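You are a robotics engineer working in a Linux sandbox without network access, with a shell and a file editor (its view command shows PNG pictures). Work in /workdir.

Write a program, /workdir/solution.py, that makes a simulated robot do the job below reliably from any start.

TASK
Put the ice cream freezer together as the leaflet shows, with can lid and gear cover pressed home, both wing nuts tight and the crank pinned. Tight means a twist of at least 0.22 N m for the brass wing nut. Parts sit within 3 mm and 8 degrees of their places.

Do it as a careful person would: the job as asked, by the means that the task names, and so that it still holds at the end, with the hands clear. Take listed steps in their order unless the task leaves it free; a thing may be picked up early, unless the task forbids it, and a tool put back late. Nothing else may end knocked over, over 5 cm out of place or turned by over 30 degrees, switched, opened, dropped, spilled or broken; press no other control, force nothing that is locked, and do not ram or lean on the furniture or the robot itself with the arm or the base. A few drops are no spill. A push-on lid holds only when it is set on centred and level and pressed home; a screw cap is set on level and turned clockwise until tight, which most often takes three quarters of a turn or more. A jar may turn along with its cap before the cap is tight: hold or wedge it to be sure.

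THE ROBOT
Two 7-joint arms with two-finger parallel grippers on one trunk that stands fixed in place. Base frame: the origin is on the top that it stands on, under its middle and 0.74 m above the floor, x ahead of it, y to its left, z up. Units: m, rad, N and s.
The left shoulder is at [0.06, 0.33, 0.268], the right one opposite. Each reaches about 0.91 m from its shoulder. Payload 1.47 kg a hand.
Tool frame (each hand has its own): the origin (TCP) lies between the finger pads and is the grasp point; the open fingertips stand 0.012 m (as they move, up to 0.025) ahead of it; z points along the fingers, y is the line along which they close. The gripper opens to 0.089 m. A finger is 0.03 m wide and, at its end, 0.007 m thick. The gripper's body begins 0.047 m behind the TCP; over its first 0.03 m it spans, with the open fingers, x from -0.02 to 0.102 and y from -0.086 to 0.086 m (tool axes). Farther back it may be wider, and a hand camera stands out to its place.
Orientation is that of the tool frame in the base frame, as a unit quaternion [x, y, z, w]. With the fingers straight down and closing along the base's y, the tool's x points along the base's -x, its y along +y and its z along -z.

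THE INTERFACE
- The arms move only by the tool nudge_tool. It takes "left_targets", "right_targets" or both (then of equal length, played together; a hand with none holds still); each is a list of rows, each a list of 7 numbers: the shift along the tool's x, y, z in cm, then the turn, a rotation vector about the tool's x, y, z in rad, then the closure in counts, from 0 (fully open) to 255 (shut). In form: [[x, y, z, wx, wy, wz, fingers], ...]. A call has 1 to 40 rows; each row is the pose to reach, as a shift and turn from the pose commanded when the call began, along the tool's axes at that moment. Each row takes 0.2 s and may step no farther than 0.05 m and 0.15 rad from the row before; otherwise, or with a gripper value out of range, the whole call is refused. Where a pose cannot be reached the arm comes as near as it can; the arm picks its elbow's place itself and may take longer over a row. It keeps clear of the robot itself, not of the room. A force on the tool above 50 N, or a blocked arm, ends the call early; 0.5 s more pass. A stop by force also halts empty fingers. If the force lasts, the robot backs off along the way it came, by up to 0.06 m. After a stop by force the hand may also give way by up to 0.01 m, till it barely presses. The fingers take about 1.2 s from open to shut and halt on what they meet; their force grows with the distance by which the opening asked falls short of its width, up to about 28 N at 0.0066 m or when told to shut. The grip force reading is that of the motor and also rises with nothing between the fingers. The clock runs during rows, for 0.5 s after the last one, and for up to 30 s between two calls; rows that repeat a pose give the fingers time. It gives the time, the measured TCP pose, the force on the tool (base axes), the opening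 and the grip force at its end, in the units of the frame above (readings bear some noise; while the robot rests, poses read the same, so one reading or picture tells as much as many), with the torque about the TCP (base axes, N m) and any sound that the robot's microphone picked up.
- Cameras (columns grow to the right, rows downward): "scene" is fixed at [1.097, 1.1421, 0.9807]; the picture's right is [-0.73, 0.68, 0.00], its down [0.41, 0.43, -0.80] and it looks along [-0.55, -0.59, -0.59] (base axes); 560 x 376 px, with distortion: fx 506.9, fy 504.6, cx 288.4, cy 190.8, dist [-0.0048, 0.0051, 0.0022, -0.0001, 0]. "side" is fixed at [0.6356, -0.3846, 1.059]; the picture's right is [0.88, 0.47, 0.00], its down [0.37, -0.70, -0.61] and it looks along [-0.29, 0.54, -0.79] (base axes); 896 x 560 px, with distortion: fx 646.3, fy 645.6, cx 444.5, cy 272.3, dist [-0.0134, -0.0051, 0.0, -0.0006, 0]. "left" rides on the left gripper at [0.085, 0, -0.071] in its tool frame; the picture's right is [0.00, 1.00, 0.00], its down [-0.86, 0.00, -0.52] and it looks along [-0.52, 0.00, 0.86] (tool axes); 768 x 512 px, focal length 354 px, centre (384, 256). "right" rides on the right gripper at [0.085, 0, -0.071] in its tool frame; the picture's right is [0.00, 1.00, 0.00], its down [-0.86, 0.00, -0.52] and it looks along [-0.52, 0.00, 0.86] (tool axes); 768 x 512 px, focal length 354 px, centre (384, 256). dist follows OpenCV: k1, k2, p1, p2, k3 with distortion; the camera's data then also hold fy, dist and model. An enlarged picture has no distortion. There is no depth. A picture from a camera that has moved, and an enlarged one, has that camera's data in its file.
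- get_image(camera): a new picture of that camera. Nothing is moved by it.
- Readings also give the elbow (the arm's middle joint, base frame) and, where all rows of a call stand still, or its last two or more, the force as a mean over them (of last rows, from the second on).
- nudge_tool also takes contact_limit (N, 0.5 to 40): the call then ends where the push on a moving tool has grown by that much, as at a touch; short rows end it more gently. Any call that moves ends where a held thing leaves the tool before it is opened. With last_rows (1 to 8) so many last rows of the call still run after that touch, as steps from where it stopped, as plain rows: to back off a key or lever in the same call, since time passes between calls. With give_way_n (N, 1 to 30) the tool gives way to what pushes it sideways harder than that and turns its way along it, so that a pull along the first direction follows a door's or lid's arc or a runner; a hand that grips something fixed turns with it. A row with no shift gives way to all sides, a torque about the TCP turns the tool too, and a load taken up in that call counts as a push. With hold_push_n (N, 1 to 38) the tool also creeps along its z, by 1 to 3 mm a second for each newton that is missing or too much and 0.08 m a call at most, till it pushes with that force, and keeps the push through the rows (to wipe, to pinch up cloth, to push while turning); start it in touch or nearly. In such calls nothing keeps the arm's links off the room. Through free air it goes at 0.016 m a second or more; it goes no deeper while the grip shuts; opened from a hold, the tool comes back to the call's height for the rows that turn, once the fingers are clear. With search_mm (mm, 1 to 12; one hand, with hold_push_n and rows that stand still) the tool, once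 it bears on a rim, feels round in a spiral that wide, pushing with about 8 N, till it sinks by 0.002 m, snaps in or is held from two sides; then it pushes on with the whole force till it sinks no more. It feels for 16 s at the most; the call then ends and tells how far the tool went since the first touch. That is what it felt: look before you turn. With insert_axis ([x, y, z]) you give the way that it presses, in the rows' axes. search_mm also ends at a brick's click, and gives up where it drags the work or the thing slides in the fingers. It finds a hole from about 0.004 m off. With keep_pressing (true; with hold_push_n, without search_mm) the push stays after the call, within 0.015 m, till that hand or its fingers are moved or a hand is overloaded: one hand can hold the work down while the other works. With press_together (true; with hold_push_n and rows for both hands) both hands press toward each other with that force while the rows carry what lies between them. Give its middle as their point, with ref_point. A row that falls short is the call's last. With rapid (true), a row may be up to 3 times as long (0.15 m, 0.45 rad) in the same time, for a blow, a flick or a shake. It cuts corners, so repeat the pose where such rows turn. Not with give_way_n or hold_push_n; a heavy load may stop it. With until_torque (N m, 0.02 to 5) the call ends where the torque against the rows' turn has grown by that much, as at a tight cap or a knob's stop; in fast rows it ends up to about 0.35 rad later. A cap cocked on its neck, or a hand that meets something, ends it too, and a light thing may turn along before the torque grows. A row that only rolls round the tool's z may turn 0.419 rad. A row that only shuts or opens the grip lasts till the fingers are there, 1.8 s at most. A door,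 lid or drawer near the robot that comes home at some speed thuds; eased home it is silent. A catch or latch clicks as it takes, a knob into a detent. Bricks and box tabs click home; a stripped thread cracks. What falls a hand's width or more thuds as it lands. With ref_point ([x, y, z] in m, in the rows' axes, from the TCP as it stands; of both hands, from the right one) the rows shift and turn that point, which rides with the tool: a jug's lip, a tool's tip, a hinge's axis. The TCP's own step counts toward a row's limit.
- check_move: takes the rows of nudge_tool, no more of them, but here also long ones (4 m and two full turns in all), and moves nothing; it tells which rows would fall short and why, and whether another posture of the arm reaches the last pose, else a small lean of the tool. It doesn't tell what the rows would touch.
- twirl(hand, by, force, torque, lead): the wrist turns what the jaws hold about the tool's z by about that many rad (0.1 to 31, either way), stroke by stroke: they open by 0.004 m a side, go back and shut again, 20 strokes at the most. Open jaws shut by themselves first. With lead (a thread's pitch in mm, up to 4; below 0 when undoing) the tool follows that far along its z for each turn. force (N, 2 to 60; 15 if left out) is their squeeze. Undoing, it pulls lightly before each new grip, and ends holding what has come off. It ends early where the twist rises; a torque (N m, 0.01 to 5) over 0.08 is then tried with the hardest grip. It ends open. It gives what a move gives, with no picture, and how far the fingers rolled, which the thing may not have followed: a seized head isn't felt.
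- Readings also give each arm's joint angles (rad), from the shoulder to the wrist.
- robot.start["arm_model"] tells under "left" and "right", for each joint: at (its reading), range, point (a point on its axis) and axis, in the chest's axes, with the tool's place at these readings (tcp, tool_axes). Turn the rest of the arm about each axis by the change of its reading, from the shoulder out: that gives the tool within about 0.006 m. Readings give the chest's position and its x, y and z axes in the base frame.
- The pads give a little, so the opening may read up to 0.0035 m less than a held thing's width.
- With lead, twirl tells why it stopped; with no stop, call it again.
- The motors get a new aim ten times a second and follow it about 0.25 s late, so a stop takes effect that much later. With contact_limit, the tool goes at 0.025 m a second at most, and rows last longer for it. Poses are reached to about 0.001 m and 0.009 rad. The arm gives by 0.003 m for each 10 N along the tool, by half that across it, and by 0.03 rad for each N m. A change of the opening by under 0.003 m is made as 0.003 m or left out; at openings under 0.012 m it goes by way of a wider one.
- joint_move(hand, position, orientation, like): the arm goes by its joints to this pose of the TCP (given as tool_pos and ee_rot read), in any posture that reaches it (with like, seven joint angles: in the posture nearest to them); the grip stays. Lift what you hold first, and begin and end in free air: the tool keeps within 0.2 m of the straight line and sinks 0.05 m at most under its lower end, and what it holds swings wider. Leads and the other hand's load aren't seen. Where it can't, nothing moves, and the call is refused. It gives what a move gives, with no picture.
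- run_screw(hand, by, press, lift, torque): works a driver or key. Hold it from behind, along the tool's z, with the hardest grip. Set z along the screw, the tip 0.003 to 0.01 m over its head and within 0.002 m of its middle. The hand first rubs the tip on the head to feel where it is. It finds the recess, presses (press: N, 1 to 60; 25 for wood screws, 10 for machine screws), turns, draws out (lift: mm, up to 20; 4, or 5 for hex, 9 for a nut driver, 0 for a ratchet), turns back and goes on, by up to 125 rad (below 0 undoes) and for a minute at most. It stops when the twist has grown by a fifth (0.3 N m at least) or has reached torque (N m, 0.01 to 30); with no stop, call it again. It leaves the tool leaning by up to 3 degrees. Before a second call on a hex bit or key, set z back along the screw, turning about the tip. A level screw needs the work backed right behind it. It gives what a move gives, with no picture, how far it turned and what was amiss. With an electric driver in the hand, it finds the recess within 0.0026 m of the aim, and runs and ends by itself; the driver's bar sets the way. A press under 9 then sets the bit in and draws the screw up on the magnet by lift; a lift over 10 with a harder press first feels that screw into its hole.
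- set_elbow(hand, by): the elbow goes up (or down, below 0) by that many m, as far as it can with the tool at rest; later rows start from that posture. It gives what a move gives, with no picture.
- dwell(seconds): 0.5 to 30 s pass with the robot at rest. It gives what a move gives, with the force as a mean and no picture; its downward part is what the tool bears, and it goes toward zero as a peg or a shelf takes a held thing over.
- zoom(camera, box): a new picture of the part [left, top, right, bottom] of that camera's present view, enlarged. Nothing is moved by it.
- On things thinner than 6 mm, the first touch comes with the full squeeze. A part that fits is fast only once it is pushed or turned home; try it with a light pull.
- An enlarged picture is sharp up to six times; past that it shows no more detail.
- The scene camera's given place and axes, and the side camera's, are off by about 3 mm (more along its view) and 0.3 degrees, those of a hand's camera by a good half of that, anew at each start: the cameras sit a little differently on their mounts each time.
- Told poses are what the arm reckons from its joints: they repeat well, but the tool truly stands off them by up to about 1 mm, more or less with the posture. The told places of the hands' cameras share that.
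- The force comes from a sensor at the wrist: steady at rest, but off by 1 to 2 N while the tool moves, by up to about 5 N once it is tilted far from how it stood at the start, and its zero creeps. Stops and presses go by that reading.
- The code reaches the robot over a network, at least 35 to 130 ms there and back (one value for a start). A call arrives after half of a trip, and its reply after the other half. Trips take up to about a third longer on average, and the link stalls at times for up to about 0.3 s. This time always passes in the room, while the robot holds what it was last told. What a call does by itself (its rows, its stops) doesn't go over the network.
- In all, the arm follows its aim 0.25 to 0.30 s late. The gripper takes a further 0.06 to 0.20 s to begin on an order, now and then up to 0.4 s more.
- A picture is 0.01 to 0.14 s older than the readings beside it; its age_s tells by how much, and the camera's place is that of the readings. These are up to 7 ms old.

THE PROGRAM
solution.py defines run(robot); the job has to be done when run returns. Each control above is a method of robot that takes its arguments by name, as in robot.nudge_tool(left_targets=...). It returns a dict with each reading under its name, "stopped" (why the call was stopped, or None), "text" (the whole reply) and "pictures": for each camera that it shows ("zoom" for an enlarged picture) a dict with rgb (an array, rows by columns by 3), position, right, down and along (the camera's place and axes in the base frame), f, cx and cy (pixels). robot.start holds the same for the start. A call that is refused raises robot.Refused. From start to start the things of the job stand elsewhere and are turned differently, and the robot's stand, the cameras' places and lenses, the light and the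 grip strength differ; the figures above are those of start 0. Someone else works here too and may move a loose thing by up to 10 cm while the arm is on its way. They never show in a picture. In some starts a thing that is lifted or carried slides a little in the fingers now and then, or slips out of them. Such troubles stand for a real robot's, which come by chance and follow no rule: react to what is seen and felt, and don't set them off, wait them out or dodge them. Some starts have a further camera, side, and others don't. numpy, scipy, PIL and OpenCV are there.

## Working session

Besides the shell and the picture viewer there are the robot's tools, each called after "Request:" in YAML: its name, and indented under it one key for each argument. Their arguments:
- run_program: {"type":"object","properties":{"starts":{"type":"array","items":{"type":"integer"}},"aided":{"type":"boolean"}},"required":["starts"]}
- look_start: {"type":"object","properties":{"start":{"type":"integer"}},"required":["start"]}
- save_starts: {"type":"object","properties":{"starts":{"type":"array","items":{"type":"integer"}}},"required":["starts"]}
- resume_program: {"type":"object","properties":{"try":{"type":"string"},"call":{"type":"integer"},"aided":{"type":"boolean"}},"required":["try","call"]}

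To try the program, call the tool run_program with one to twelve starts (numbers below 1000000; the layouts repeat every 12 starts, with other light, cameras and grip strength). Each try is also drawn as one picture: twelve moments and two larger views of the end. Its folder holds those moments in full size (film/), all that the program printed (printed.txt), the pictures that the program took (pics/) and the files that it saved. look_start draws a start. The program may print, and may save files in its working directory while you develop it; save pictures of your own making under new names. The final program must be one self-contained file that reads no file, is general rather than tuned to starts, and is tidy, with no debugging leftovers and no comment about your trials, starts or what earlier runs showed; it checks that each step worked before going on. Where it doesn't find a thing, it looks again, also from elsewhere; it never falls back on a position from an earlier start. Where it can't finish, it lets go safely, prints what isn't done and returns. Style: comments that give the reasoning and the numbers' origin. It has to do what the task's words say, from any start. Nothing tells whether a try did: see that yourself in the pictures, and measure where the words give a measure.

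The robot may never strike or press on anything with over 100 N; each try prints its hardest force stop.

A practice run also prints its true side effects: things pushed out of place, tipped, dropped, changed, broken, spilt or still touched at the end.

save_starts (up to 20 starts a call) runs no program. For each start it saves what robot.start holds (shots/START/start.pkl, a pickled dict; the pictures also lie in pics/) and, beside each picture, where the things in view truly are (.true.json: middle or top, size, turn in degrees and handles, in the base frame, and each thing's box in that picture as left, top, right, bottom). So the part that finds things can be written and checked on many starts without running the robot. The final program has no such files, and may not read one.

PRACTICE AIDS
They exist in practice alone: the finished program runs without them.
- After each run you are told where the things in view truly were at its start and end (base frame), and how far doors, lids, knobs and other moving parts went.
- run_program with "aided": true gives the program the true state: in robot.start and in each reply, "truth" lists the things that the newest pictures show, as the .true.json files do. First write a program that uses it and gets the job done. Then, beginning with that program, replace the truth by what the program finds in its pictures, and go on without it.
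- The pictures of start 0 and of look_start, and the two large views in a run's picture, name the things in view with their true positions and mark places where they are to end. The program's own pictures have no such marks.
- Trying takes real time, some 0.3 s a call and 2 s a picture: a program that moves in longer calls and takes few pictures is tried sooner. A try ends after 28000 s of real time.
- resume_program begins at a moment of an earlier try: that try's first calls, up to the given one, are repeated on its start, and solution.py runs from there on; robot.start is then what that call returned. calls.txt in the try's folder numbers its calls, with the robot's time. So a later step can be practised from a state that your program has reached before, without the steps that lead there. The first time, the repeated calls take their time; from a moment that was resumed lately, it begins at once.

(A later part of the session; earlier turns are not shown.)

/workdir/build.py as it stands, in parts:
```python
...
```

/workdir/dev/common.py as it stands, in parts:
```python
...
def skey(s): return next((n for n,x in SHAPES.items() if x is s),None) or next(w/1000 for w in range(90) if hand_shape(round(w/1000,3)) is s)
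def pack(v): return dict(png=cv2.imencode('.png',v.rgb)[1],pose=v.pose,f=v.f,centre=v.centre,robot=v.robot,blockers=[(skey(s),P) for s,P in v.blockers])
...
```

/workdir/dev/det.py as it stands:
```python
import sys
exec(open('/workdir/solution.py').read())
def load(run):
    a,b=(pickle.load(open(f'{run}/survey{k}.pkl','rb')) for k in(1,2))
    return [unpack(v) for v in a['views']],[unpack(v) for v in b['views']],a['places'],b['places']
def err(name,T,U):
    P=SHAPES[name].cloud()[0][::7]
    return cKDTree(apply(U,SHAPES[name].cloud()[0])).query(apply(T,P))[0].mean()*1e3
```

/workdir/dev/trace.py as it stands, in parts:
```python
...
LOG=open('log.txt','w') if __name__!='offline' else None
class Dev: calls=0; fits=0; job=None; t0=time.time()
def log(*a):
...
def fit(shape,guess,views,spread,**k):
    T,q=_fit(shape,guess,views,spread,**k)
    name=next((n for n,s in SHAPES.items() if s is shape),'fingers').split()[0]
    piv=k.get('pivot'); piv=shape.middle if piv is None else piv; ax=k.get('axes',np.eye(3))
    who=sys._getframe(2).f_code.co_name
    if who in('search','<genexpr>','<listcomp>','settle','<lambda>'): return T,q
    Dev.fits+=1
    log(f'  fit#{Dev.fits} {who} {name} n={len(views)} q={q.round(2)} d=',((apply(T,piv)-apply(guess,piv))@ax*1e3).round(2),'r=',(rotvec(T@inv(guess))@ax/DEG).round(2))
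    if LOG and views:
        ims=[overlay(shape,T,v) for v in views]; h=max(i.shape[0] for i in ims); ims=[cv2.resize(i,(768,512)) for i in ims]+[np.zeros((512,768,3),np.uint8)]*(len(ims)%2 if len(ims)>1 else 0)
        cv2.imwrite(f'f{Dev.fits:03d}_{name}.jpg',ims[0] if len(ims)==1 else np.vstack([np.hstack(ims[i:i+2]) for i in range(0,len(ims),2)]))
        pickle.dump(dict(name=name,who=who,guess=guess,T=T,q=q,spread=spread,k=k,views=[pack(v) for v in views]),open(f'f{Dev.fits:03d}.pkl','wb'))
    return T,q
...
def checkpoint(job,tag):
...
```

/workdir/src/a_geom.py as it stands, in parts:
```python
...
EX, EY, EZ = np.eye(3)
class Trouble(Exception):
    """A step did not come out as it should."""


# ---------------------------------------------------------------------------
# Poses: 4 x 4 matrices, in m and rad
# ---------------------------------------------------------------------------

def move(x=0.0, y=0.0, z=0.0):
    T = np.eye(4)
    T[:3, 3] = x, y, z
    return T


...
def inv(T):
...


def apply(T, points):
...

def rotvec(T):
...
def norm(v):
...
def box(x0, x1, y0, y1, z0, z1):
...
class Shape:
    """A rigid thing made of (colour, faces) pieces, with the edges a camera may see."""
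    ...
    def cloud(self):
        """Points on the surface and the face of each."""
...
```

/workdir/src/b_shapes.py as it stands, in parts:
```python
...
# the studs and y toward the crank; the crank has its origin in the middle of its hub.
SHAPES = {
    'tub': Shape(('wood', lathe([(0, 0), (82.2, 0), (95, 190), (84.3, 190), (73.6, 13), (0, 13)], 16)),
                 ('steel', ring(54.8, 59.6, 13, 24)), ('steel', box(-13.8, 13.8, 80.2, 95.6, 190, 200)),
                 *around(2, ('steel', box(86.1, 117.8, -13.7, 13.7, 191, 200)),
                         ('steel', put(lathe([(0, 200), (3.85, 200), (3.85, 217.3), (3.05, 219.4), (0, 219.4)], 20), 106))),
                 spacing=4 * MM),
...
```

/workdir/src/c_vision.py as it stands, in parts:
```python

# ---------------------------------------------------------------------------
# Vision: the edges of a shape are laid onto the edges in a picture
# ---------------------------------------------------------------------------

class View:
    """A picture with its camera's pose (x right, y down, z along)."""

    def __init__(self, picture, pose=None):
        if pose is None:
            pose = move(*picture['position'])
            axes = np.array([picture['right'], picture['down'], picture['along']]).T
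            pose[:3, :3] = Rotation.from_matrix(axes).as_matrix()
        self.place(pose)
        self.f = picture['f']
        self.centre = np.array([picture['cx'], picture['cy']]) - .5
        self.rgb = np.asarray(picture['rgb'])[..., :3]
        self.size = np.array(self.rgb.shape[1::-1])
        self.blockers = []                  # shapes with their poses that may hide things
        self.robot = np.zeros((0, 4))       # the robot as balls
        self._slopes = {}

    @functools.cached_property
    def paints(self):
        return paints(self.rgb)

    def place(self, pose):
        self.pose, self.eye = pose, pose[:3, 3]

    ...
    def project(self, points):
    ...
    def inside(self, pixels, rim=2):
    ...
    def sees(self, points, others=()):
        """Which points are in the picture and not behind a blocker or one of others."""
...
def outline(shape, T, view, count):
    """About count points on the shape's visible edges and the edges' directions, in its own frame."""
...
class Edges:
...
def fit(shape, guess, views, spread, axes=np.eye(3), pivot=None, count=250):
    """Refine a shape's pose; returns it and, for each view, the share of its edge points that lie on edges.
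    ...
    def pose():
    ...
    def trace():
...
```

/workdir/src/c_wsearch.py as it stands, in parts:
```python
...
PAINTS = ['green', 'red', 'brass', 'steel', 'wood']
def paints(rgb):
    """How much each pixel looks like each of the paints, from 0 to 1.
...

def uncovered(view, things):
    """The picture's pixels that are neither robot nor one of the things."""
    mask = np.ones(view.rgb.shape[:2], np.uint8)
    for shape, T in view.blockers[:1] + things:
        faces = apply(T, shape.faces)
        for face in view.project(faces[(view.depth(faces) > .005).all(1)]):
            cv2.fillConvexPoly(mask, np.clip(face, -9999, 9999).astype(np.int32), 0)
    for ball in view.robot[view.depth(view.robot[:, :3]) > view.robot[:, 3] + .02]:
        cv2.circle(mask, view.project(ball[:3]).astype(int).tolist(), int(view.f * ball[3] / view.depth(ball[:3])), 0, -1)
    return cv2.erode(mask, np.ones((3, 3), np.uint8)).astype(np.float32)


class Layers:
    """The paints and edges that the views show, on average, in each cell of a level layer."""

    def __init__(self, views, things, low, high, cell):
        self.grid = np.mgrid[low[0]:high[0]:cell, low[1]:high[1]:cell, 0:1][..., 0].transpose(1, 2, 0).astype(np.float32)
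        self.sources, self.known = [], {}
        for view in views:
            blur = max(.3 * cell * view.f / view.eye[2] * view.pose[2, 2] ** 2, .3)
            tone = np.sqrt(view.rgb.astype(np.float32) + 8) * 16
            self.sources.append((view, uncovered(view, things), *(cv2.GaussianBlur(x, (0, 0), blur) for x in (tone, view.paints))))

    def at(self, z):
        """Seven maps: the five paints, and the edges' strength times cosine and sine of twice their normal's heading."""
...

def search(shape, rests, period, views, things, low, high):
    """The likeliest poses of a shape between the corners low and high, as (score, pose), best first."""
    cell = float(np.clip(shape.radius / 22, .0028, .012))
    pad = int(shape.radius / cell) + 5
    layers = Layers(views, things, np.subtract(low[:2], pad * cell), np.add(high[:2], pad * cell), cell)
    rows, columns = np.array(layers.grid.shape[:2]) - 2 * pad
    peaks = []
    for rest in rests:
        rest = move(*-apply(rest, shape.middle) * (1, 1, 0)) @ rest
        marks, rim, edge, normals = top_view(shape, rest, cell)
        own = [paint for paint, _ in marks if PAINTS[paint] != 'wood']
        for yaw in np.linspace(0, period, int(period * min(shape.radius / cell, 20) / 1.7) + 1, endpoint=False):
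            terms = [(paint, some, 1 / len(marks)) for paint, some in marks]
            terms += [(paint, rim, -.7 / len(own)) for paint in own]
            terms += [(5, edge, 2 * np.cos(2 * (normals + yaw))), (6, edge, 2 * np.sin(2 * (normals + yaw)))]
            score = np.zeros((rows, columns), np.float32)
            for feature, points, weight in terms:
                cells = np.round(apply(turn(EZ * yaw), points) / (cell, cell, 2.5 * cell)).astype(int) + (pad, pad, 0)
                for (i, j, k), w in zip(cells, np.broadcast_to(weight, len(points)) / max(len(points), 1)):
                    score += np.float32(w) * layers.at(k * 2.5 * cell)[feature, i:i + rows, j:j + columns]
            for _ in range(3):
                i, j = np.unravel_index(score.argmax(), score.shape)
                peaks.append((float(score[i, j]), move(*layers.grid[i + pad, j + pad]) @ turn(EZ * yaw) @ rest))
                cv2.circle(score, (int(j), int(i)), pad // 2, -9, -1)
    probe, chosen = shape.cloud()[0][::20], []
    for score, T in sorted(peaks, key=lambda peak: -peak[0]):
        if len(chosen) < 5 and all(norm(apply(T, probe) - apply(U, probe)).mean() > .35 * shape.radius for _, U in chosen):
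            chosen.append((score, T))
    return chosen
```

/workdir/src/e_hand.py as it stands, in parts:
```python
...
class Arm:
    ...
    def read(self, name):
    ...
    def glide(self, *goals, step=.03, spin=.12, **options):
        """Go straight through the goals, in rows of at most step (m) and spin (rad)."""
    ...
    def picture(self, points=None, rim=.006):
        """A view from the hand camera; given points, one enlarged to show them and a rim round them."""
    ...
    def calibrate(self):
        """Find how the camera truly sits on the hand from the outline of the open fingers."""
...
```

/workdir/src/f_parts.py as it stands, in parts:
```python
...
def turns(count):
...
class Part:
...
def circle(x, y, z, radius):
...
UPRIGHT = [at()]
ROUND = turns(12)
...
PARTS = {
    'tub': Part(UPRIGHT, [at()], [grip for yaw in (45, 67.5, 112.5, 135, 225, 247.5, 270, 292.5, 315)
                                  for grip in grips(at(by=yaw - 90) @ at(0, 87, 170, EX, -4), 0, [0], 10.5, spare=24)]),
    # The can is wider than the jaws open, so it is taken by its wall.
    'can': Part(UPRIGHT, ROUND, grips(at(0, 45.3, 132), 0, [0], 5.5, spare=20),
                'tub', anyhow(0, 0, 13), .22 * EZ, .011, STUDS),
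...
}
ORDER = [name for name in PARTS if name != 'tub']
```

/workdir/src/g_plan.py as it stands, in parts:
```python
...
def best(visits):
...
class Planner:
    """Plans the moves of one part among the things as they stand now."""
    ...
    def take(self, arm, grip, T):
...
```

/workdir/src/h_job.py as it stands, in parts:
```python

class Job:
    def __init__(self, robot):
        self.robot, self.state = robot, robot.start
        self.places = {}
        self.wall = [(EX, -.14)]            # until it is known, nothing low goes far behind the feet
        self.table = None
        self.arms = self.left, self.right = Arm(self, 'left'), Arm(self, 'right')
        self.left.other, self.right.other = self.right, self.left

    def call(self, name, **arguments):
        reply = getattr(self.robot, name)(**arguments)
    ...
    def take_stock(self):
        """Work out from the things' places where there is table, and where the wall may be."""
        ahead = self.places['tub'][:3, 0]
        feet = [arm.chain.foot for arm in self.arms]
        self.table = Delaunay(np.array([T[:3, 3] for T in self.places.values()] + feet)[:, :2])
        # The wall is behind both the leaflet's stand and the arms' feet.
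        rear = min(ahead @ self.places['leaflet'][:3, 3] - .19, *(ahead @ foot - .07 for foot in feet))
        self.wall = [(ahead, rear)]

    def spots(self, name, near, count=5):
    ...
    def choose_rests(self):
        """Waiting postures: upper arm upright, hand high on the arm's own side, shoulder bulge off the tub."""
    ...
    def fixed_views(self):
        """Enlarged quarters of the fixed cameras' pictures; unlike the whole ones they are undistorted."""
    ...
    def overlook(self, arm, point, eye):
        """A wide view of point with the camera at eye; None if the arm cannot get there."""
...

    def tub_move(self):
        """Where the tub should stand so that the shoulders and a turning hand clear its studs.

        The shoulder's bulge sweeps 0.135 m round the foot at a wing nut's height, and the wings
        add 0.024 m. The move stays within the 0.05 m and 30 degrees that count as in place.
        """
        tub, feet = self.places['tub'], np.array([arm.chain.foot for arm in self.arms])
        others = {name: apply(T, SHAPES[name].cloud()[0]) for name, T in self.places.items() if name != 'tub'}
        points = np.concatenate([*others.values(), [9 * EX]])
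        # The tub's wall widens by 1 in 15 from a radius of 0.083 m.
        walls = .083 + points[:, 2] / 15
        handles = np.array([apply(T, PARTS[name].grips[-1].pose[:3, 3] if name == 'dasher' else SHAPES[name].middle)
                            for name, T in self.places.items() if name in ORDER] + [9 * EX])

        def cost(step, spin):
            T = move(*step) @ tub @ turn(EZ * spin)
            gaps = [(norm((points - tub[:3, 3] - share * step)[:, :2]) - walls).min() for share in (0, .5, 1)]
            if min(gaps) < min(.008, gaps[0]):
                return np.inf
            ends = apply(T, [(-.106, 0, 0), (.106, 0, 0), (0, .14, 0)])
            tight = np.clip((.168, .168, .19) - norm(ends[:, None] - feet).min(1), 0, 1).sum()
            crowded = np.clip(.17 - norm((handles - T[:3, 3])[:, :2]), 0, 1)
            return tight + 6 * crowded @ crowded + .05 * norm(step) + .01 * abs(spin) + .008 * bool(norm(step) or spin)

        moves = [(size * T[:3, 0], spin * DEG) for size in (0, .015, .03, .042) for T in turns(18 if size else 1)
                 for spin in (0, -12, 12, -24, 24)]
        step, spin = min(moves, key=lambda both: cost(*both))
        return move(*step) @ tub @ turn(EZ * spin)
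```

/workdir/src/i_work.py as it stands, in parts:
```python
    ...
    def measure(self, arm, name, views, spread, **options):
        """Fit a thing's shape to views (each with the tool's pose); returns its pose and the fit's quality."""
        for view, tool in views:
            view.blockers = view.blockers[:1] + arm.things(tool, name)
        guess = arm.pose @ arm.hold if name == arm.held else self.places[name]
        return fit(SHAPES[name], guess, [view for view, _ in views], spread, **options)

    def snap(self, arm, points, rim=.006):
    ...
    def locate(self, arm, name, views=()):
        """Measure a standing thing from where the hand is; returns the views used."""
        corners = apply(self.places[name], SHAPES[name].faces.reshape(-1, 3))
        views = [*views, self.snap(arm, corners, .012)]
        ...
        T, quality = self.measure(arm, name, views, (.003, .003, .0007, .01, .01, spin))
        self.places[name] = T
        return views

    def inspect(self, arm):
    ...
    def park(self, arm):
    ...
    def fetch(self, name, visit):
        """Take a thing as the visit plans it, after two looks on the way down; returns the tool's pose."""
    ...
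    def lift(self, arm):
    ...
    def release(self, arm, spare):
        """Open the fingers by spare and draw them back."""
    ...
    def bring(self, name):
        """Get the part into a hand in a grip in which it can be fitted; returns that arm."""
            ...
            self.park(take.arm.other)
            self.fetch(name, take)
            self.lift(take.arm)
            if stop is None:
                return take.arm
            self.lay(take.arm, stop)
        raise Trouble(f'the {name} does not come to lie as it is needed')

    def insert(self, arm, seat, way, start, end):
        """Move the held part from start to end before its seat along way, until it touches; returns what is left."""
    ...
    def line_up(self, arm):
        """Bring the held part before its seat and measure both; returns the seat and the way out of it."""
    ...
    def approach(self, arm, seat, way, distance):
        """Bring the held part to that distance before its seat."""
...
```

View /tmp/m.png

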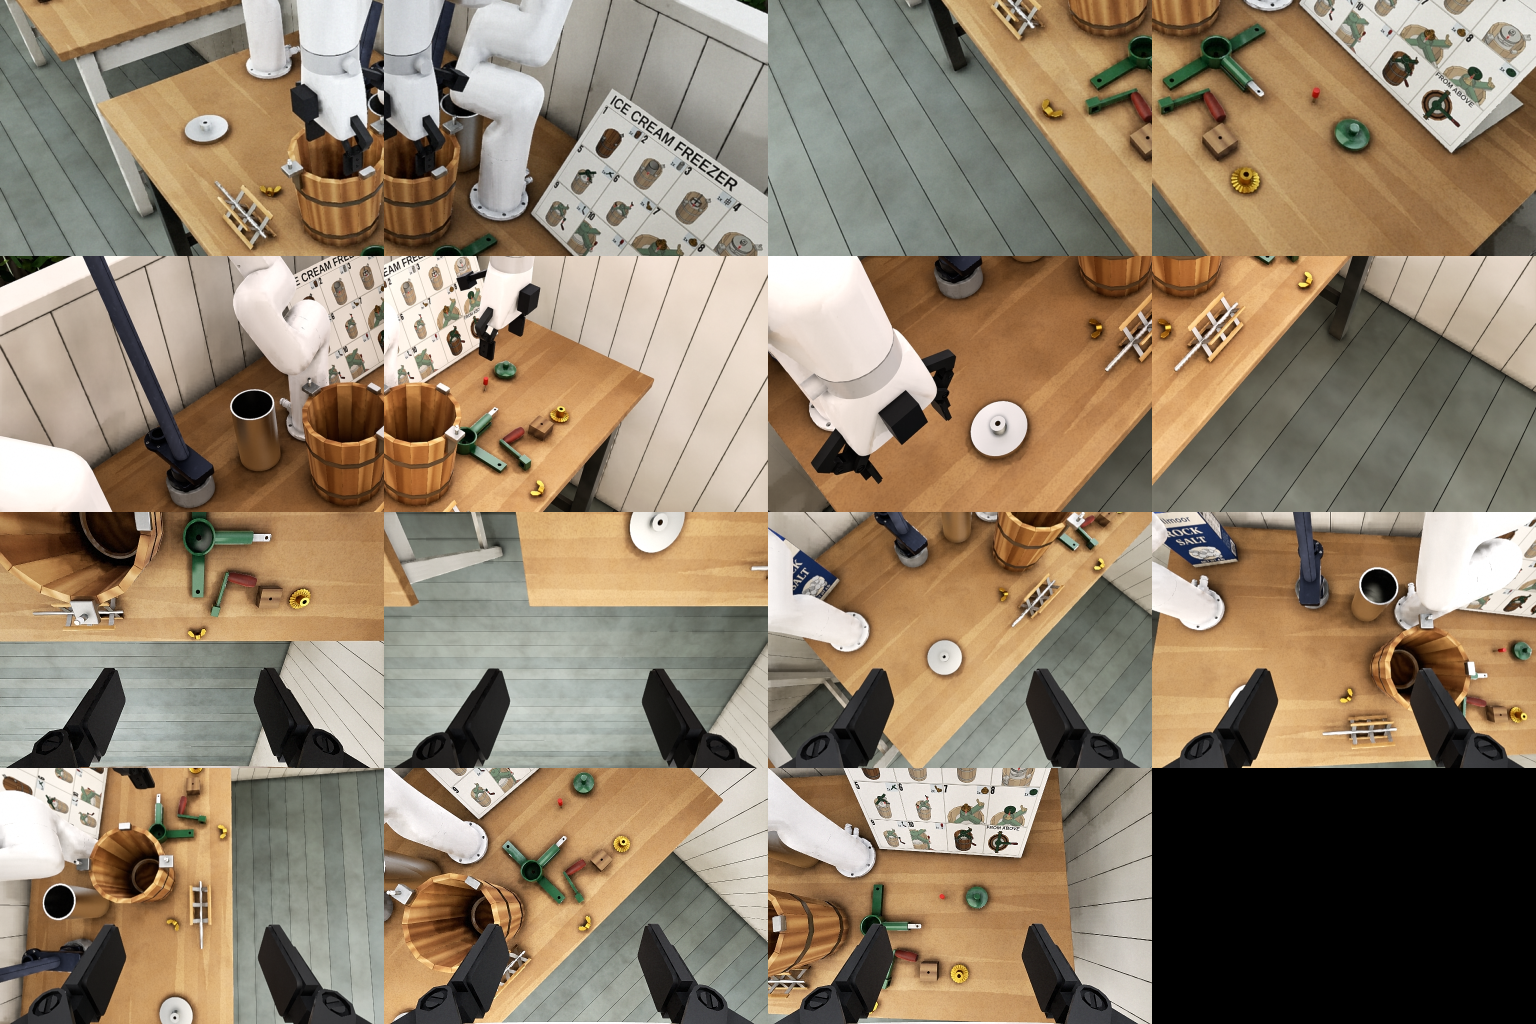

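```bash
cd /workdir; cat >> src/c_wsearch.py <<'E'


def painted(shape, T, views):
    """How much of the shape's upper side shows its paint, averaged over its paints other than wood."""
    points, faces = shape.cloud()
    shares = []
    for k, paint in enumerate(PAINTS[:-1]):
        up = np.flatnonzero((shape.colours[faces] == paint) & (shape.normals[faces] @ T[2, :3] > .4))
        some = apply(T, points[up[::len(up) // 150 + 1]])
        values = [view.paints[(*np.round(view.project(some[view.sees(some, [(shape, T)])])).astype(int).T[::-1], k)]
                  for view in views]
        if sum(map(len, values)) > 3:
            shares.append(np.concatenate(values).mean())
    return float(np.mean(shares)) if shares else 0.0


def clearest(shape, T, views, count):
    """The views that show most of the shape's edges, by their length in pixels."""
    def length(view):
        return len(outline(shape, T, view, 9999)[0])
    lengths = {view: length(view) for view in views if view.inside(view.project(apply(T, shape.middle)), -150)}
    return [view for view in sorted(lengths, key=lengths.get, reverse=True)[:count] if lengths[view] > 12]
E
sed -i 's/        return len(outline(shape, T, view, 9999)\[0\])/        return len(outline(shape, T, view, 400)[0])/' src/c_wsearch.py
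python3 build.py dev/layouts.py dev/common.py
cat > /tmp/d2.py <<'E'
exec(open('/workdir/dev/det.py').read())
R=[]
for n in map(int,sys.argv[2:]):
    V1,V2,P1,P2=load(f'/workdir/runs/010_start{n}')
    if n%2: V1=[v for v in V1 if v.eye[1]>-.3 or v.eye[2]<.9]
    known=[]
    for name in "tub,can,leaflet,frame,lid,dasher,crank,cover,gear,nut 1,pin,block".split(','):
        S=SHAPES[name]; part=PARTS.get(name)
        rests=part.rests if part else [at()]
        if name in('nut 1','crank'): rests=rests[1:]
        period=math.pi/2 if name=='block' else 1e-3 if part and part.twins is ROUND else 2*math.pi
        sets=[V1 if name=='tub' else V1+V2]
        hand=[v for v in V1[-3:]+(V2 if name!='tub' else []) if v.sees(apply(P1[name],S.middle[None]),known).all()]
        for k,V in enumerate(sets+[[v] for v in hand[:1]]):
            t=time.time(); c0=apply(P1[name],S.middle)
            c=search(S,rests,period,V,known,*(((-.2,-.45),(.85,.85)) if k==0 else (c0-.16,c0+.16)))
            for v in V: v.blockers=v.blockers[:1] if v.blockers and skey(v.blockers[0][0]) not in SHAPES else []; v.hand=v.blockers; v.blockers=v.blockers+known
            for s,T in c[:4]:
                some=clearest(S,T,V,3); cell=np.clip(S.radius/22,.0028,.012)
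                T2,q=fit(S,T,some,(cell,cell,.001,.01,.01,1e-4 if period<.1 else .08),count=120)
                e=min(np.abs(rotvec(inv(P1[kk])@T2@tw)).max()*(period>.1)*50+norm(apply(T2,S.middle)-apply(P1[kk],S.middle))*1e3 for kk in P1 if kk[:3]==name[:3] for tw in (part.twins if part else turns(4)))
                R.append((n,name,k,s,q.mean() if len(q) else 0,painted(S,T2,some),e,time.time()-t))
            for v in V: v.blockers=v.hand
        if name!='nut 1': known.append((S,P1[name]))
pickle.dump(R,open(sys.argv[1],'wb'))
E
(python3 /tmp/d2.py /tmp/r1.pkl 12 13 14 15 16 17 & python3 /tmp/d2.py /tmp/r2.pkl 18 19 20 21 22 23; wait)
cat > /tmp/d3.py <<'E'
import pickle,numpy as np
np.set_printoptions(precision=2,suppress=True,linewidth=200)
R=pickle.load(open('/tmp/r1.pkl','rb'))+pickle.load(open('/tmp/r2.pkl','rb'))
for name in dict.fromkeys(r[1] for r in R):
    for k in(0,1):
        X=np.array([r[3:]+(r[0],) for r in R if r[1]==name and r[2]==k])
        if not len(X): continue
        ok=X[:,3]<(40 if name=='leaflet' else 12); tot=X[:,0]/2+X[:,1]+X[:,2]
        wins=[ok[X[:,5]==n][tot[X[:,5]==n].argmax()] for n in set(X[:,5])]
        print(f'{name:8s}{k} win {sum(wins)}/{len(wins)} true min',X[ok,:3].min(0),'med',np.median(X[ok,:4],0),'tot %.2f'%tot[ok].min(),'| false max',X[~ok,:3].max(0) if (~ok).any() else '','tot %.2f'%tot[~ok].max(initial=0),'t %.1f'%X[:,4].max())
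E
python3 /tmp/d3.py
```

```text
tub     0 win 12/12 true min [1.22 0.39 0.59] med [1.34 0.51 0.75 2.18] tot 1.71 | false max [1.41 0.55 0.75] tot 1.87 t 2.5
tub     1 win 6/12 true min [0.69 0.5  0.62] med [1.08 0.6  0.78 2.68] tot 1.46 | false max [1.24 0.66 0.7 ] tot 1.87 t 0.7
can     0 win 12/12 true min [2.03 0.42 0.9 ] med [2.28 0.6  0.96 1.08] tot 2.47 | false max [1.06 0.42 1.  ] tot 1.85 t 0.8
can     1 win 11/12 true min [0.54 0.37 0.95] med [1.96 0.63 1.   1.9 ] tot 1.64 | false max [1.35 0.3  0.54] tot 1.19 t 0.3
leaflet 0 win 11/12 true min [1.23 0.42 0.82] med [1.34 0.52 0.83 2.79] tot 1.93 | false max [1.26 0.62 0.99] tot 2.10 t 2.4
leaflet 1 win 8/11 true min [0.33 0.4  0.  ] med [0.98 0.69 0.84 4.09] tot 0.70 | false max [0.94 0.82 0.95] tot 2.10 t 0.6
frame   0 win 12/12 true min [1.46 0.46 0.67] med [1.55 0.59 0.9  1.72] tot 2.00 | false max [1.03 0.64 0.81] tot 1.89 t 2.6
frame   1 win 12/12 true min [0.53 0.54 0.63] med [0.92 0.65 0.95 2.74] tot 1.44 | false max [1.   0.66 0.75] tot 1.78 t 1.0
lid     0 win 12/12 true min [1.67 0.43 0.96] med [2.08 0.59 0.99 1.8 ] tot 2.38 | false max [0.81 0.38 1.  ] tot 1.73 t 1.7
lid     1 win 12/12 true min [2.03 0.68 1.  ] med [2.09 0.8  1.   2.02] tot 2.74 | false max [0.57 0.23 0.77] tot 1.11 t 0.2
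dasher  0 win 12/12 true min [1.01 0.4  0.63] med [1.15 0.52 0.76 1.59] tot 1.59 | false max [1.23 0.59 0.78] tot 1.92 t 2.7
dasher  1 win 12/12 true min [1.01 0.53 0.74] med [1.19 0.64 0.81 1.79] tot 1.80 | false max [1.26 0.66 0.81] tot 2.02 t 0.4
crank   0 win 12/12 true min [1.36 0.34 0.6 ] med [1.56 0.52 0.78 4.21] tot 1.66 | false max [1.09 0.5  0.47] tot 1.52 t 4.1
crank   1 win 7/12 true min [0.6  0.35 0.48] med [1.2  0.54 0.8  5.96] tot 1.20 | false max [1.21 0.5  0.73] tot 1.51 t 0.5
cover   0 win 12/12 true min [1.64 0.4  0.86] med [1.76 0.47 0.92 1.84] tot 2.13 | false max [0.92 0.43 0.79] tot 1.50 t 1.2
cover   1 win 12/12 true min [1.45 0.49 0.82] med [1.68 0.59 0.94 2.48] tot 2.14 | false max [1.12 0.58 0.71] tot 1.58 t 0.1
gear    0 win 12/12 true min [0.63 0.36 0.78] med [1.67 0.61 0.95 1.85] tot 1.56 | false max [1.06 0.36 0.51] tot 1.33 t 1.2
gear    1 win 12/12 true min [1.5  0.63 0.81] med [1.7  0.78 0.97 2.94] tot 2.35 | false max [0.87 0.39 0.58] tot 1.18 t 0.1
nut 1   0 win 12/12 true min [0.75 0.33 0.57] med [1.05 0.47 0.78 4.26] tot 1.37 | false max [1.07 0.46 0.85] tot 1.77 t 2.1
nut 1   1 win 12/12 true min [0.65 0.18 0.21] med [1.11 0.65 0.84 4.74] tot 1.31 | false max [0.97 0.46 0.89] tot 1.73 t 0.2
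pin     0 win 12/12 true min [0.92 0.37 0.65] med [1.15 0.48 0.91 1.67] tot 1.48 | false max [0.72 0.43 0.  ] tot 0.76 t 0.9
pin     1 win 7/12 true min [0.3  0.24 0.66] med [1.17 0.59 1.   3.64] tot 1.05 | false max [1.52 0.46 1.  ] tot 2.22 t 0.1
block   0 win 10/12 true min [1.54 0.3  0.  ] med [1.67 0.49 0.   3.11] tot 1.12 | false max [1.77 0.52 0.  ] tot 1.34 t 1.4
block   1 win 4/12 true min [1.44 0.44 0.  ] med [1.63 0.75 0.   5.06] tot 1.21 | false max [1.9  0.68 0.  ] tot 1.55 t 0.1
```

```bash
cd /workdir; python3 - <<'E'
import pickle,numpy as np
R=pickle.load(open('/tmp/r1.pkl','rb'))+pickle.load(open('/tmp/r2.pkl','rb'))
for name,k in(('pin',1),('crank',1),('leaflet',0),('block',0),('tub',0),('gear',0)):
    print(name,k)
    for n in range(12,24):
        X=[r for r in R if r[:3]==(n,name,k)]
        b=max(X,key=lambda r:r[3]/2+r[4]+r[5])
        if b[6]>(40 if name=='leaflet' else 12) or (name=='tub' and n<16) or (name=='gear' and b[3]<1.2): print('  ',n,' '.join('%.2f/%.2f/%.2f(%.0f)'%r[3:7] for r in X))
E
cat > /tmp/d4.py <<'E'
exec(open('/workdir/dev/det.py').read())
ims=[]
for n in (12,13,14,15,16,17):
    V1,V2,P1,P2=load(f'/workdir/runs/010_start{n}')
    v=V2[0]; c=v.project(apply(P1['crank'],SHAPES['crank'].middle)).astype(int); im=np.ascontiguousarray(v.rgb[...,::-1]); im=cv2.resize(im,None,fx=3,fy=3,interpolation=cv2.INTER_CUBIC)
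    for k in('crank','pin','block'):
        for u,w in v.project(apply(P1[k],outline(SHAPES[k],P1[k],v,100)[0])): cv2.circle(im,(int(u*3+1),int(w*3+1)),1,(0,255,255),-1)
    ims.append(cv2.getRectSubPix(im,(450,400),tuple(map(float,c*3))))
cv2.imwrite('/tmp/m.png',np.vstack([np.hstack(ims[:3]),np.hstack(ims[3:])]))
E
python3 /tmp/d4.py
```

```text
pin 1
   14 1.43/0.41/1.00(18) 0.53/0.07/0.00(39) 0.30/0.24/0.66(8)
   15 1.47/0.40/0.94(17) 0.83/0.62/1.00(1) 0.48/0.07/0.00(37)
   18 1.48/0.34/1.00(15) 0.65/0.12/0.00(150) 0.63/0.25/0.00(137)
   20 1.52/0.46/1.00(14) 1.00/0.31/0.51(150) 0.72/0.16/0.30(134)
   21 1.45/0.21/0.85(14) 0.60/0.18/0.00(120) 0.52/0.14/0.00(126)
crank 1
   12 1.09/0.22/0.72(14) 0.98/0.38/0.32(216) 0.79/0.29/0.32(165) 0.78/0.24/0.00(283)
   13 1.21/0.46/0.39(214) 1.01/0.24/0.54(15) 0.98/0.34/0.31(218) 0.94/0.33/0.38(166)
   14 0.88/0.28/0.22(166) 0.73/0.24/0.00(143) 0.72/0.17/0.24(80) 0.72/0.16/0.00(218)
   17 0.75/0.33/0.03(224) 0.64/0.25/0.03(161) 0.61/0.17/0.16(180) 0.60/0.28/0.00(300)
   21 1.05/0.50/0.41(218) 1.00/0.24/0.68(20) 0.88/0.22/0.00(203) 0.85/0.30/0.38(170)
leaflet 0
   12 1.25/0.62/0.86(49) 1.15/0.14/0.89(1120) 1.13/0.18/0.85(942) 1.06/0.22/0.81(842)
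block 0
   13 1.77/0.46/0.00(73) 1.68/0.43/0.00(76) 1.29/0.10/0.00(224) 1.26/0.12/0.00(241)
   21 1.63/0.52/0.00(38) 1.42/0.16/0.00(63) 1.30/0.15/0.00(89) 1.27/0.12/0.00(81)
tub 0
   12 1.27/0.48/0.59(1) 1.16/0.41/0.46(160) 1.10/0.35/0.08(41) 1.08/0.34/0.21(81)
   13 1.42/0.55/0.75(4) 1.22/0.55/0.71(160) 1.20/0.35/0.41(81) 1.12/0.37/0.45(81)
   14 1.36/0.59/0.78(2) 1.28/0.53/0.63(160) 1.15/0.38/0.21(98) 1.14/0.35/0.49(81)
   15 1.29/0.53/0.60(2) 1.25/0.49/0.50(161) 1.15/0.38/0.25(82) 1.10/0.38/0.23(81)
gear 0
```

View /tmp/m.png

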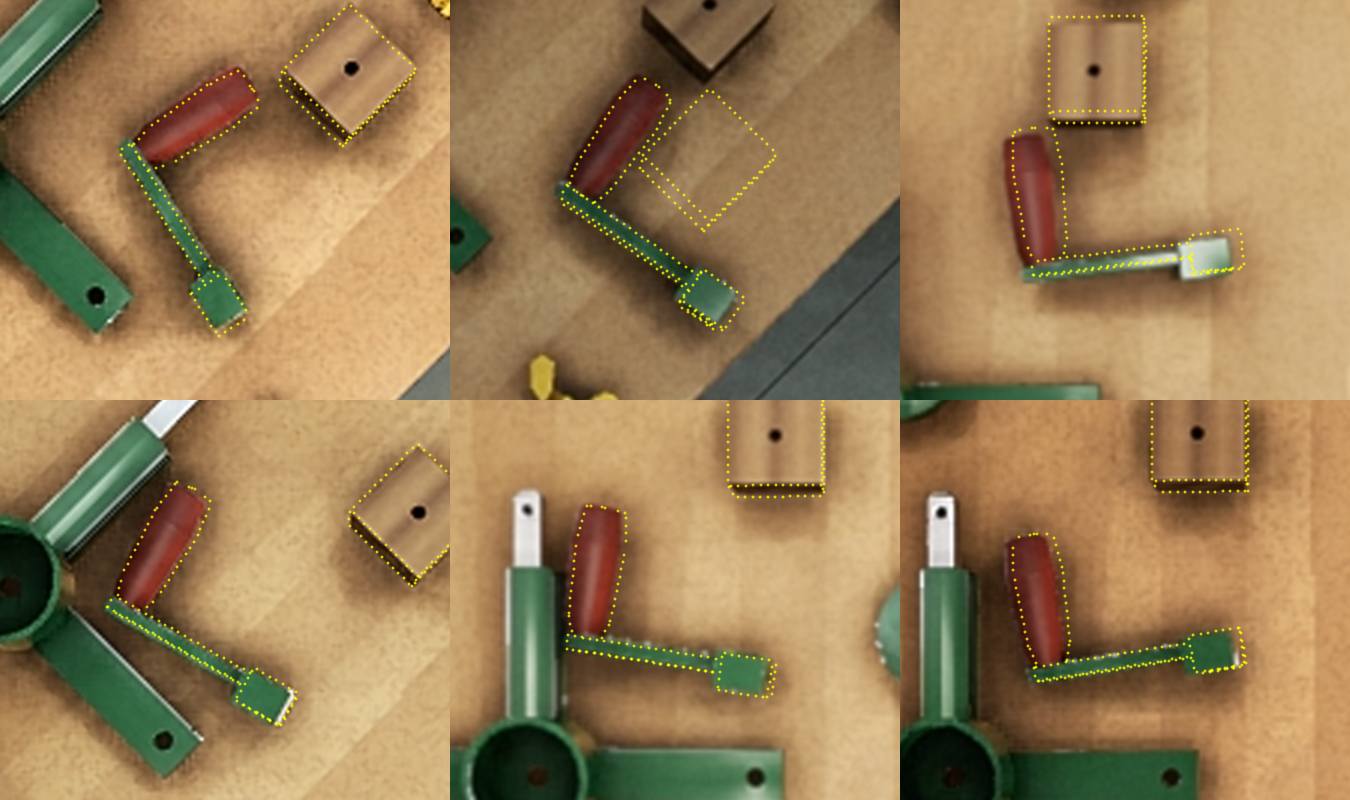

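```bash
cd /workdir; python3 - <<'E'
def sub(path,a,b,n=1):
    s=open(path).read(); assert s.count(a)>=1,(path,a); open(path,'w').write(s.replace(a,b,n))
sub('src/c_vision.py',"""    def place(self, pose):""","""    def among(self, things):
        \"\"\"The same view, with more shapes that may be in the way.\"\"\"
        view = copy.copy(self)
        view.blockers = self.blockers + things
        return view

    def place(self, pose):""")
sub('src/c_vision.py',"""        self._slopes = {}

    @functools.cached_property
    def paints(self):
        return paints(self.rgb)
""","""        self._known = {}

    @property
    def paints(self):
        if 'paints' not in self._known:
            self._known['paints'] = paints(self.rgb)
        return self._known['paints']
""")
s=open('src/c_vision.py').read().replace('self._slopes','self._known'); open('src/c_vision.py','w').write(s)
sub('src/c_wsearch.py','def uncovered(view, things):\n    """The picture\'s pixels that are neither robot nor one of the things."""','def uncovered(view):\n    """The picture\'s pixels that show neither the robot nor a blocker."""')
sub('src/c_wsearch.py','view.blockers[:1] + things:','view.blockers:')
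sub('src/c_wsearch.py','def __init__(self, views, things, low, high, cell):','def __init__(self, views, low, high, cell):')
sub('src/c_wsearch.py','uncovered(view, things), *','uncovered(view), *')
sub('src/c_wsearch.py','def search(shape, rests, period, views, things, low, high):','def search(shape, rests, period, views, low, high):')
sub('src/c_wsearch.py','Layers(views, things, np','Layers(views, np')
sub('src/c_wsearch.py',"""            terms += [(paint, rim, -.7 / len(own)) for paint in own]
""","""            terms += [(paint, rim, -.7 / len(own)) for paint in own]
""")
sub('src/a_geom.py','''    """A step did not come out as it should."""
''','''    """A step did not come out as it should."""


class Lost(Trouble):
    """A thing is not where it was thought to be."""

    def __init__(self, name):
        super().__init__(f'the {name} is not where it was')
        self.name = name
''')
sub('src/b_shapes.py',"""SHAPES = {
""","""PAD = box(-13.8, 13.8, 80.2, 95.6, 190, 200)
SHAPES = {
""")
sub('src/b_shapes.py',"('steel', box(-13.8, 13.8, 80.2, 95.6, 190, 200)),","('steel', PAD),")
sub('src/f_parts.py',"ORDER = [name for name in PARTS if name != 'tub']\n","""ORDER = [name for name in PARTS if name != 'tub']
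PARTS['leaflet'], PARTS['block'] = Part(UPRIGHT, [at()], []), Part(UPRIGHT, turns(4), [])

# The order of the search, large things first so that they can be masked, and the least score
# of each: some two thirds of what it scores in plain view, and more than other things reach.
LEAST = {'tub': 1, 'can': 1.4, 'leaflet': 1, 'frame': 1.1, 'lid': 1.3, 'dasher': .85, 'crank': 1.1,
         'cover': 1.2, 'gear': 1.15, 'nut 1': .65, 'nut 2': .65, 'pin': .8, 'block': 1.45}
""")
sub('src/h_job.py',"""    def tub_move(self):""","""    def detect(self, name, views, low=(-.2, -.6), high=(.9, .9)):
        \"\"\"Search the views for a thing and note its place; returns whether it was found.\"\"\"
        shape, part = SHAPES[name], PARTS[name]
        self.places.pop(name, None)
        things = [(SHAPES[other], T) for other, T in self.places.items()]
        taken = [apply(T, other.middle) for other, T in things if other.radius < .07] + [9 * EZ]
        views = [view.among(things) for view in views]
        rated = []
        for score, T in search(shape, part.rests, 2 * math.pi, views, low, high):
            if score > LEAST[name] and norm(apply(T, shape.middle) - taken).min() > .02:
                some = clearest(shape, T, views, 3)
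                shift = max(shape.radius / 22, .003)
                T, quality = fit(shape, T, some, (shift, shift, .001, .01, .01, .08), count=120)
                paint = painted(shape, T, some)
                if some and quality.mean() > .25 and (paint > .45 or name == 'block'):
                    rated.append((score / 2 + quality.mean() + paint, T))
        if rated:
            self.places[name] = max(rated, key=lambda pair: pair[0])[1]
        if rated and name == 'tub':         # only its pad tells its two ways round apart
            pad = Shape(('steel', PAD))
            self.places[name] = max((self.places[name] @ T for T in turns(2)), key=lambda T: painted(pad, T, views))
        return bool(rated)

    def look_round(self, arm, lookouts):
        return list(filter(None, (self.overlook(arm, (*point, 0), eye) for point, eye in lookouts)))

    def survey(self):
        \"\"\"Find the things, and draw the tub away from the left arm before that arm stirs.\"\"\"
        views = self.fixed_views() + [arm.picture() for arm in self.arms] + self.look_round(self.right, LOOKOUTS['right'])
        for name in LEAST:
            self.detect(name, views)
        if 'tub' not in self.places:
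            raise Trouble('the tub is not to be seen')
        self.take_stock()
        views = [view.among([(SHAPES['tub'], self.places['tub'])]) for view in views]
        self.make_room()
        self.choose_rests()
        self.park(self.right)
        views += self.look_round(self.left, LOOKOUTS['left'])
        for name in list(LEAST)[1:]:
            self.detect(name, views)
        self.take_stock()

    def find(self, name):
        \"\"\"Look for a thing round its last place, from more and more sides, then all over the table.\"\"\"
        last = self.places.pop(name, None)
        if last is not None:
            middle, views = apply(last, SHAPES[name].middle) * (1, 1, 0), []
            for arm in sorted(self.arms, key=lambda arm: norm(arm.pose[:3, 3] - middle)):
                for side in (0, -EX, -EY, EX, EY):
                    eye = middle + .13 * side + (.36 + SHAPES[name].middle[2]) * EZ
                    views += filter(None, [self.overlook(arm, middle, eye)])
                    if len(views) > 1 and self.detect(name, views, middle - .15, middle + .15):
                        return
                self.park(arm)
        views = self.fixed_views()
        for arm in self.arms:
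            self.park(arm.other)
            views += self.look_round(arm, LOOKOUTS[arm.side])
        if not self.detect(name, views):
            raise Trouble(f'the {name} is not to be seen')

    def make_room(self):
        \"\"\"Slide the tub by its rim to where both studs can be worked on.\"\"\"
        arm, now, goal = self.right, self.places['tub'], self.tub_move()
        if np.allclose(now, goal):
            return
        planner = Planner(self, 'tub')
        both = [(planner.take(arm, grip, now), planner.take(arm, grip, goal)) for grip in planner.part.grips]
        visit = best(a._replace(cost=a.cost + b.cost) for a, b in both if a and b)
        if visit:
            self.fetch('tub', visit)
            arm.glide(goal @ inv(arm.hold), step=.004, spin=.03, contact_limit=25)
            self.release(arm, visit.grip.spare)
            self.locate(arm, 'tub')

    def tub_move(self):""")
sub('src/h_job.py',"""

class Job:""","""

# ---------------------------------------------------------------------------
# The job
# ---------------------------------------------------------------------------

# Points on the table and camera places from which each hand sees its half of the reachable table.
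LOOKOUTS = {'right': [((.33, -.1), (.4, -.17, .55)), ((.15, .1), (.24, .05, .55)), ((.38, .2), (.45, .15, .58))],
            'left': [((.45, .42), (.45, .42, .52)), ((.22, .62), (.28, .64, .5))]}


class Job:""")
sub('src/h_job.py',"""        rear = min(ahead @ self.places['leaflet'][:3, 3] - .19, *(ahead @ foot - .07 for foot in feet))
        self.wall = [(ahead, rear)]
""","""        backs = [ahead @ foot - .07 for foot in feet]
        if 'leaflet' in self.places:
            backs.append((apply(self.places['leaflet'], [(-.193, y, 0) for y in (-.21, .21)]) @ ahead).min())
        self.wall = [(ahead, min(backs))]
""")
sub('src/i_work.py',"""        for view, tool in views:
            view.blockers = view.blockers[:1] + arm.things(tool, name)
        guess = arm.pose @ arm.hold if name == arm.held else self.places[name]
        return fit(SHAPES[name], guess, [view for view, _ in views], spread, **options)
""","""        guess = arm.pose @ arm.hold if name == arm.held else self.places[name]
        return fit(SHAPES[name], guess, [view.among(arm.things(tool, name)) for view, tool in views], spread, **options)
""")
sub('src/i_work.py',"""        self.places[name] = T
        return views
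""","""        if quality[-1] < .3:
            raise Lost(name)
        self.places[name] = T
        return views
""")
sub('src/i_work.py',"""            self.fetch(name, take)
            self.lift(take.arm)
""","""            try:
                self.fetch(name, take)
            except Lost:
                take.arm.glide(take.arm.aim @ move(z=-.04))
                self.find(name)
                continue
            self.lift(take.arm)
""")
sub('dev/trace.py',"if who in('search','<genexpr>','<listcomp>','settle','<lambda>'): return T,q","if sys._getframe(1).f_code.co_name=='detect': return T,q")
E
cat >> dev/trace.py <<'E'
_detect=Job.detect
def detect(self,name,views,*a):
    t=time.time(); r=_detect(self,name,views,*a)
    log('  detect',name,len(views),r,(apply(self.places[name],SHAPES[name].middle)*1e3).round(0) if r else '','%.1fs'%(time.time()-t))
    if LOG and (a or not r): pickle.dump(dict(name=name,views=[pack(v) for v in views],box=a,places=dict(self.places)),open(f'det{Dev.calls}_{name[:5].strip()}.pkl','wb'))
    return r
Job.detect=detect
def peek(arm,tag,*a):
    cv2.imwrite(f'p_{tag}.jpg',arm.picture(*a).rgb[...,::-1])
E
grep -n "rests" src/c_wsearch.py; python3 - <<'E'
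def sub(path,a,b,n=1):
    s=open(path).read(); assert s.count(a)>=1,(path,a); open(path,'w').write(s.replace(a,b,n))
p='/workdir/src/c_wsearch.py'
sub(p,'def search(shape, rests, period, views, low, high):','def search(shape, rests, twins, views, low, high):')
sub(p,"""        for yaw in np.linspace(0, period, int(period * min(shape.radius / cell, 20) / 1.7) + 1, endpoint=False):
""","""        period = 2 * math.pi / (len(twins) if abs(rest[2, 2]) > .99 else 1)
        steps = 1 if period < 1 else int(period * min(shape.radius / cell, 20) / 1.7) + 1
        for yaw in np.linspace(0, period, steps, endpoint=False):
""")
sub('/workdir/src/h_job.py',"part.rests, 2 * math.pi, views","part.rests, part.twins, views")
E
cat > dev/x1.py <<'E'
def run(robot):
    job=Job(robot)
    for arm in job.arms: log(arm.side,arm.calibrate())
    job.survey(); checkpoint(job,'can')
    for name in('can','dasher'):
        arm=job.bring(name); checkpoint(job,name+'held')
        seat,way=job.line_up(arm); part=PARTS[name]
        job.approach(arm,seat,way,.2 if name=='can' else part.entry+.025); peek(arm,name+'0')
        left=job.insert(arm,seat,way,.2 if name=='can' else part.entry+.025,-.006); log('LEFT',name,left*1e3); peek(arm,name+'1')
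        job.release(arm,.01); peek(arm,name+'2'); job.locate(arm,name)
        if name=='can':
            c=job.places['can'][:3,3]
            if job.overlook(arm,c,c+EZ*.38): peek(arm,'inside',c,.05)
        checkpoint(job,'after'+name)
E
python3 build.py dev/layouts.py dev/common.py dev/trace.py dev/x1.py
```

```text
103:def search(shape, rests, period, views, low, high):
110:    for rest in rests:
```

Request:
run_program:
  starts: [10]

```text
start 10: the program crashed; ended at 132 s after 75 calls; force stops 0; side effects: none; picture: runs/011_start10/film.png
truly, at the start (base frame, m): ice cream tub middle [0.27, 0.251, 0.11], turned 90.0 degrees; cream can middle [0.153, 0.036, 0.078], turned 16.0 degrees; ice cream dasher middle [0.341, 0.009, 0.032], turned -109.0 degrees; gear frame middle [0.265, 0.463, 0.016], turned 90.0 degrees; bevel gear middle [0.204, 0.619, 0.013], turned -176.0 degrees; freezer crank middle [0.337, 0.496, 0.013], turned 95.0 degrees; crank pin middle [0.335, 0.642, 0.02], turned 142.0 degrees; cream can lid middle [0.19, -0.153, 0.014], turned -92.0 degrees; brass wing nut middle [0.429, 0.464, 0.009], turned 95.0 degrees; brass wing nut middle [0.435, 0.297, 0.009], turned 26.0 degrees; gear cover middle [0.076, 0.532, 0.018], turned 148.0 degrees; leaflet middle [-0.1, 0.588, 0.133], turned 86.0 degrees
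truly, at the end (base frame, m): ice cream tub middle [0.289, 0.217, 0.11], turned 90.0 degrees; cream can middle [0.103, -0.053, 0.048], turned -50.0 degrees; ice cream dasher middle [0.341, 0.009, 0.032], turned -109.0 degrees; gear frame middle [0.265, 0.463, 0.016], turned 90.0 degrees; bevel gear middle [0.204, 0.619, 0.013], turned -176.0 degrees; freezer crank middle [0.337, 0.496, 0.013], turned 95.0 degrees; crank pin middle [0.335, 0.642, 0.02], turned 142.0 degrees; cream can lid middle [0.19, -0.153, 0.014], turned -92.0 degrees; brass wing nut middle [0.429, 0.464, 0.009], turned 95.0 degrees; brass wing nut middle [0.435, 0.297, 0.009], turned 26.0 degrees; gear cover middle [0.076, 0.532, 0.018], turned 148.0 degrees; pin block middle [0.382, 0.57, 0.014], turned 90.0 degrees
Traceback (most recent call last):
  File "solution.py", line 1754, in run
    job.release(arm,.01); peek(arm,name+'2'); job.locate(arm,name)
                                              ~~~~~~~~~~^^^^^^^^^^
  File "solution.py", line 1482, in locate
    raise Lost(name)
<run_path>.Lost: the can is not where it was
```

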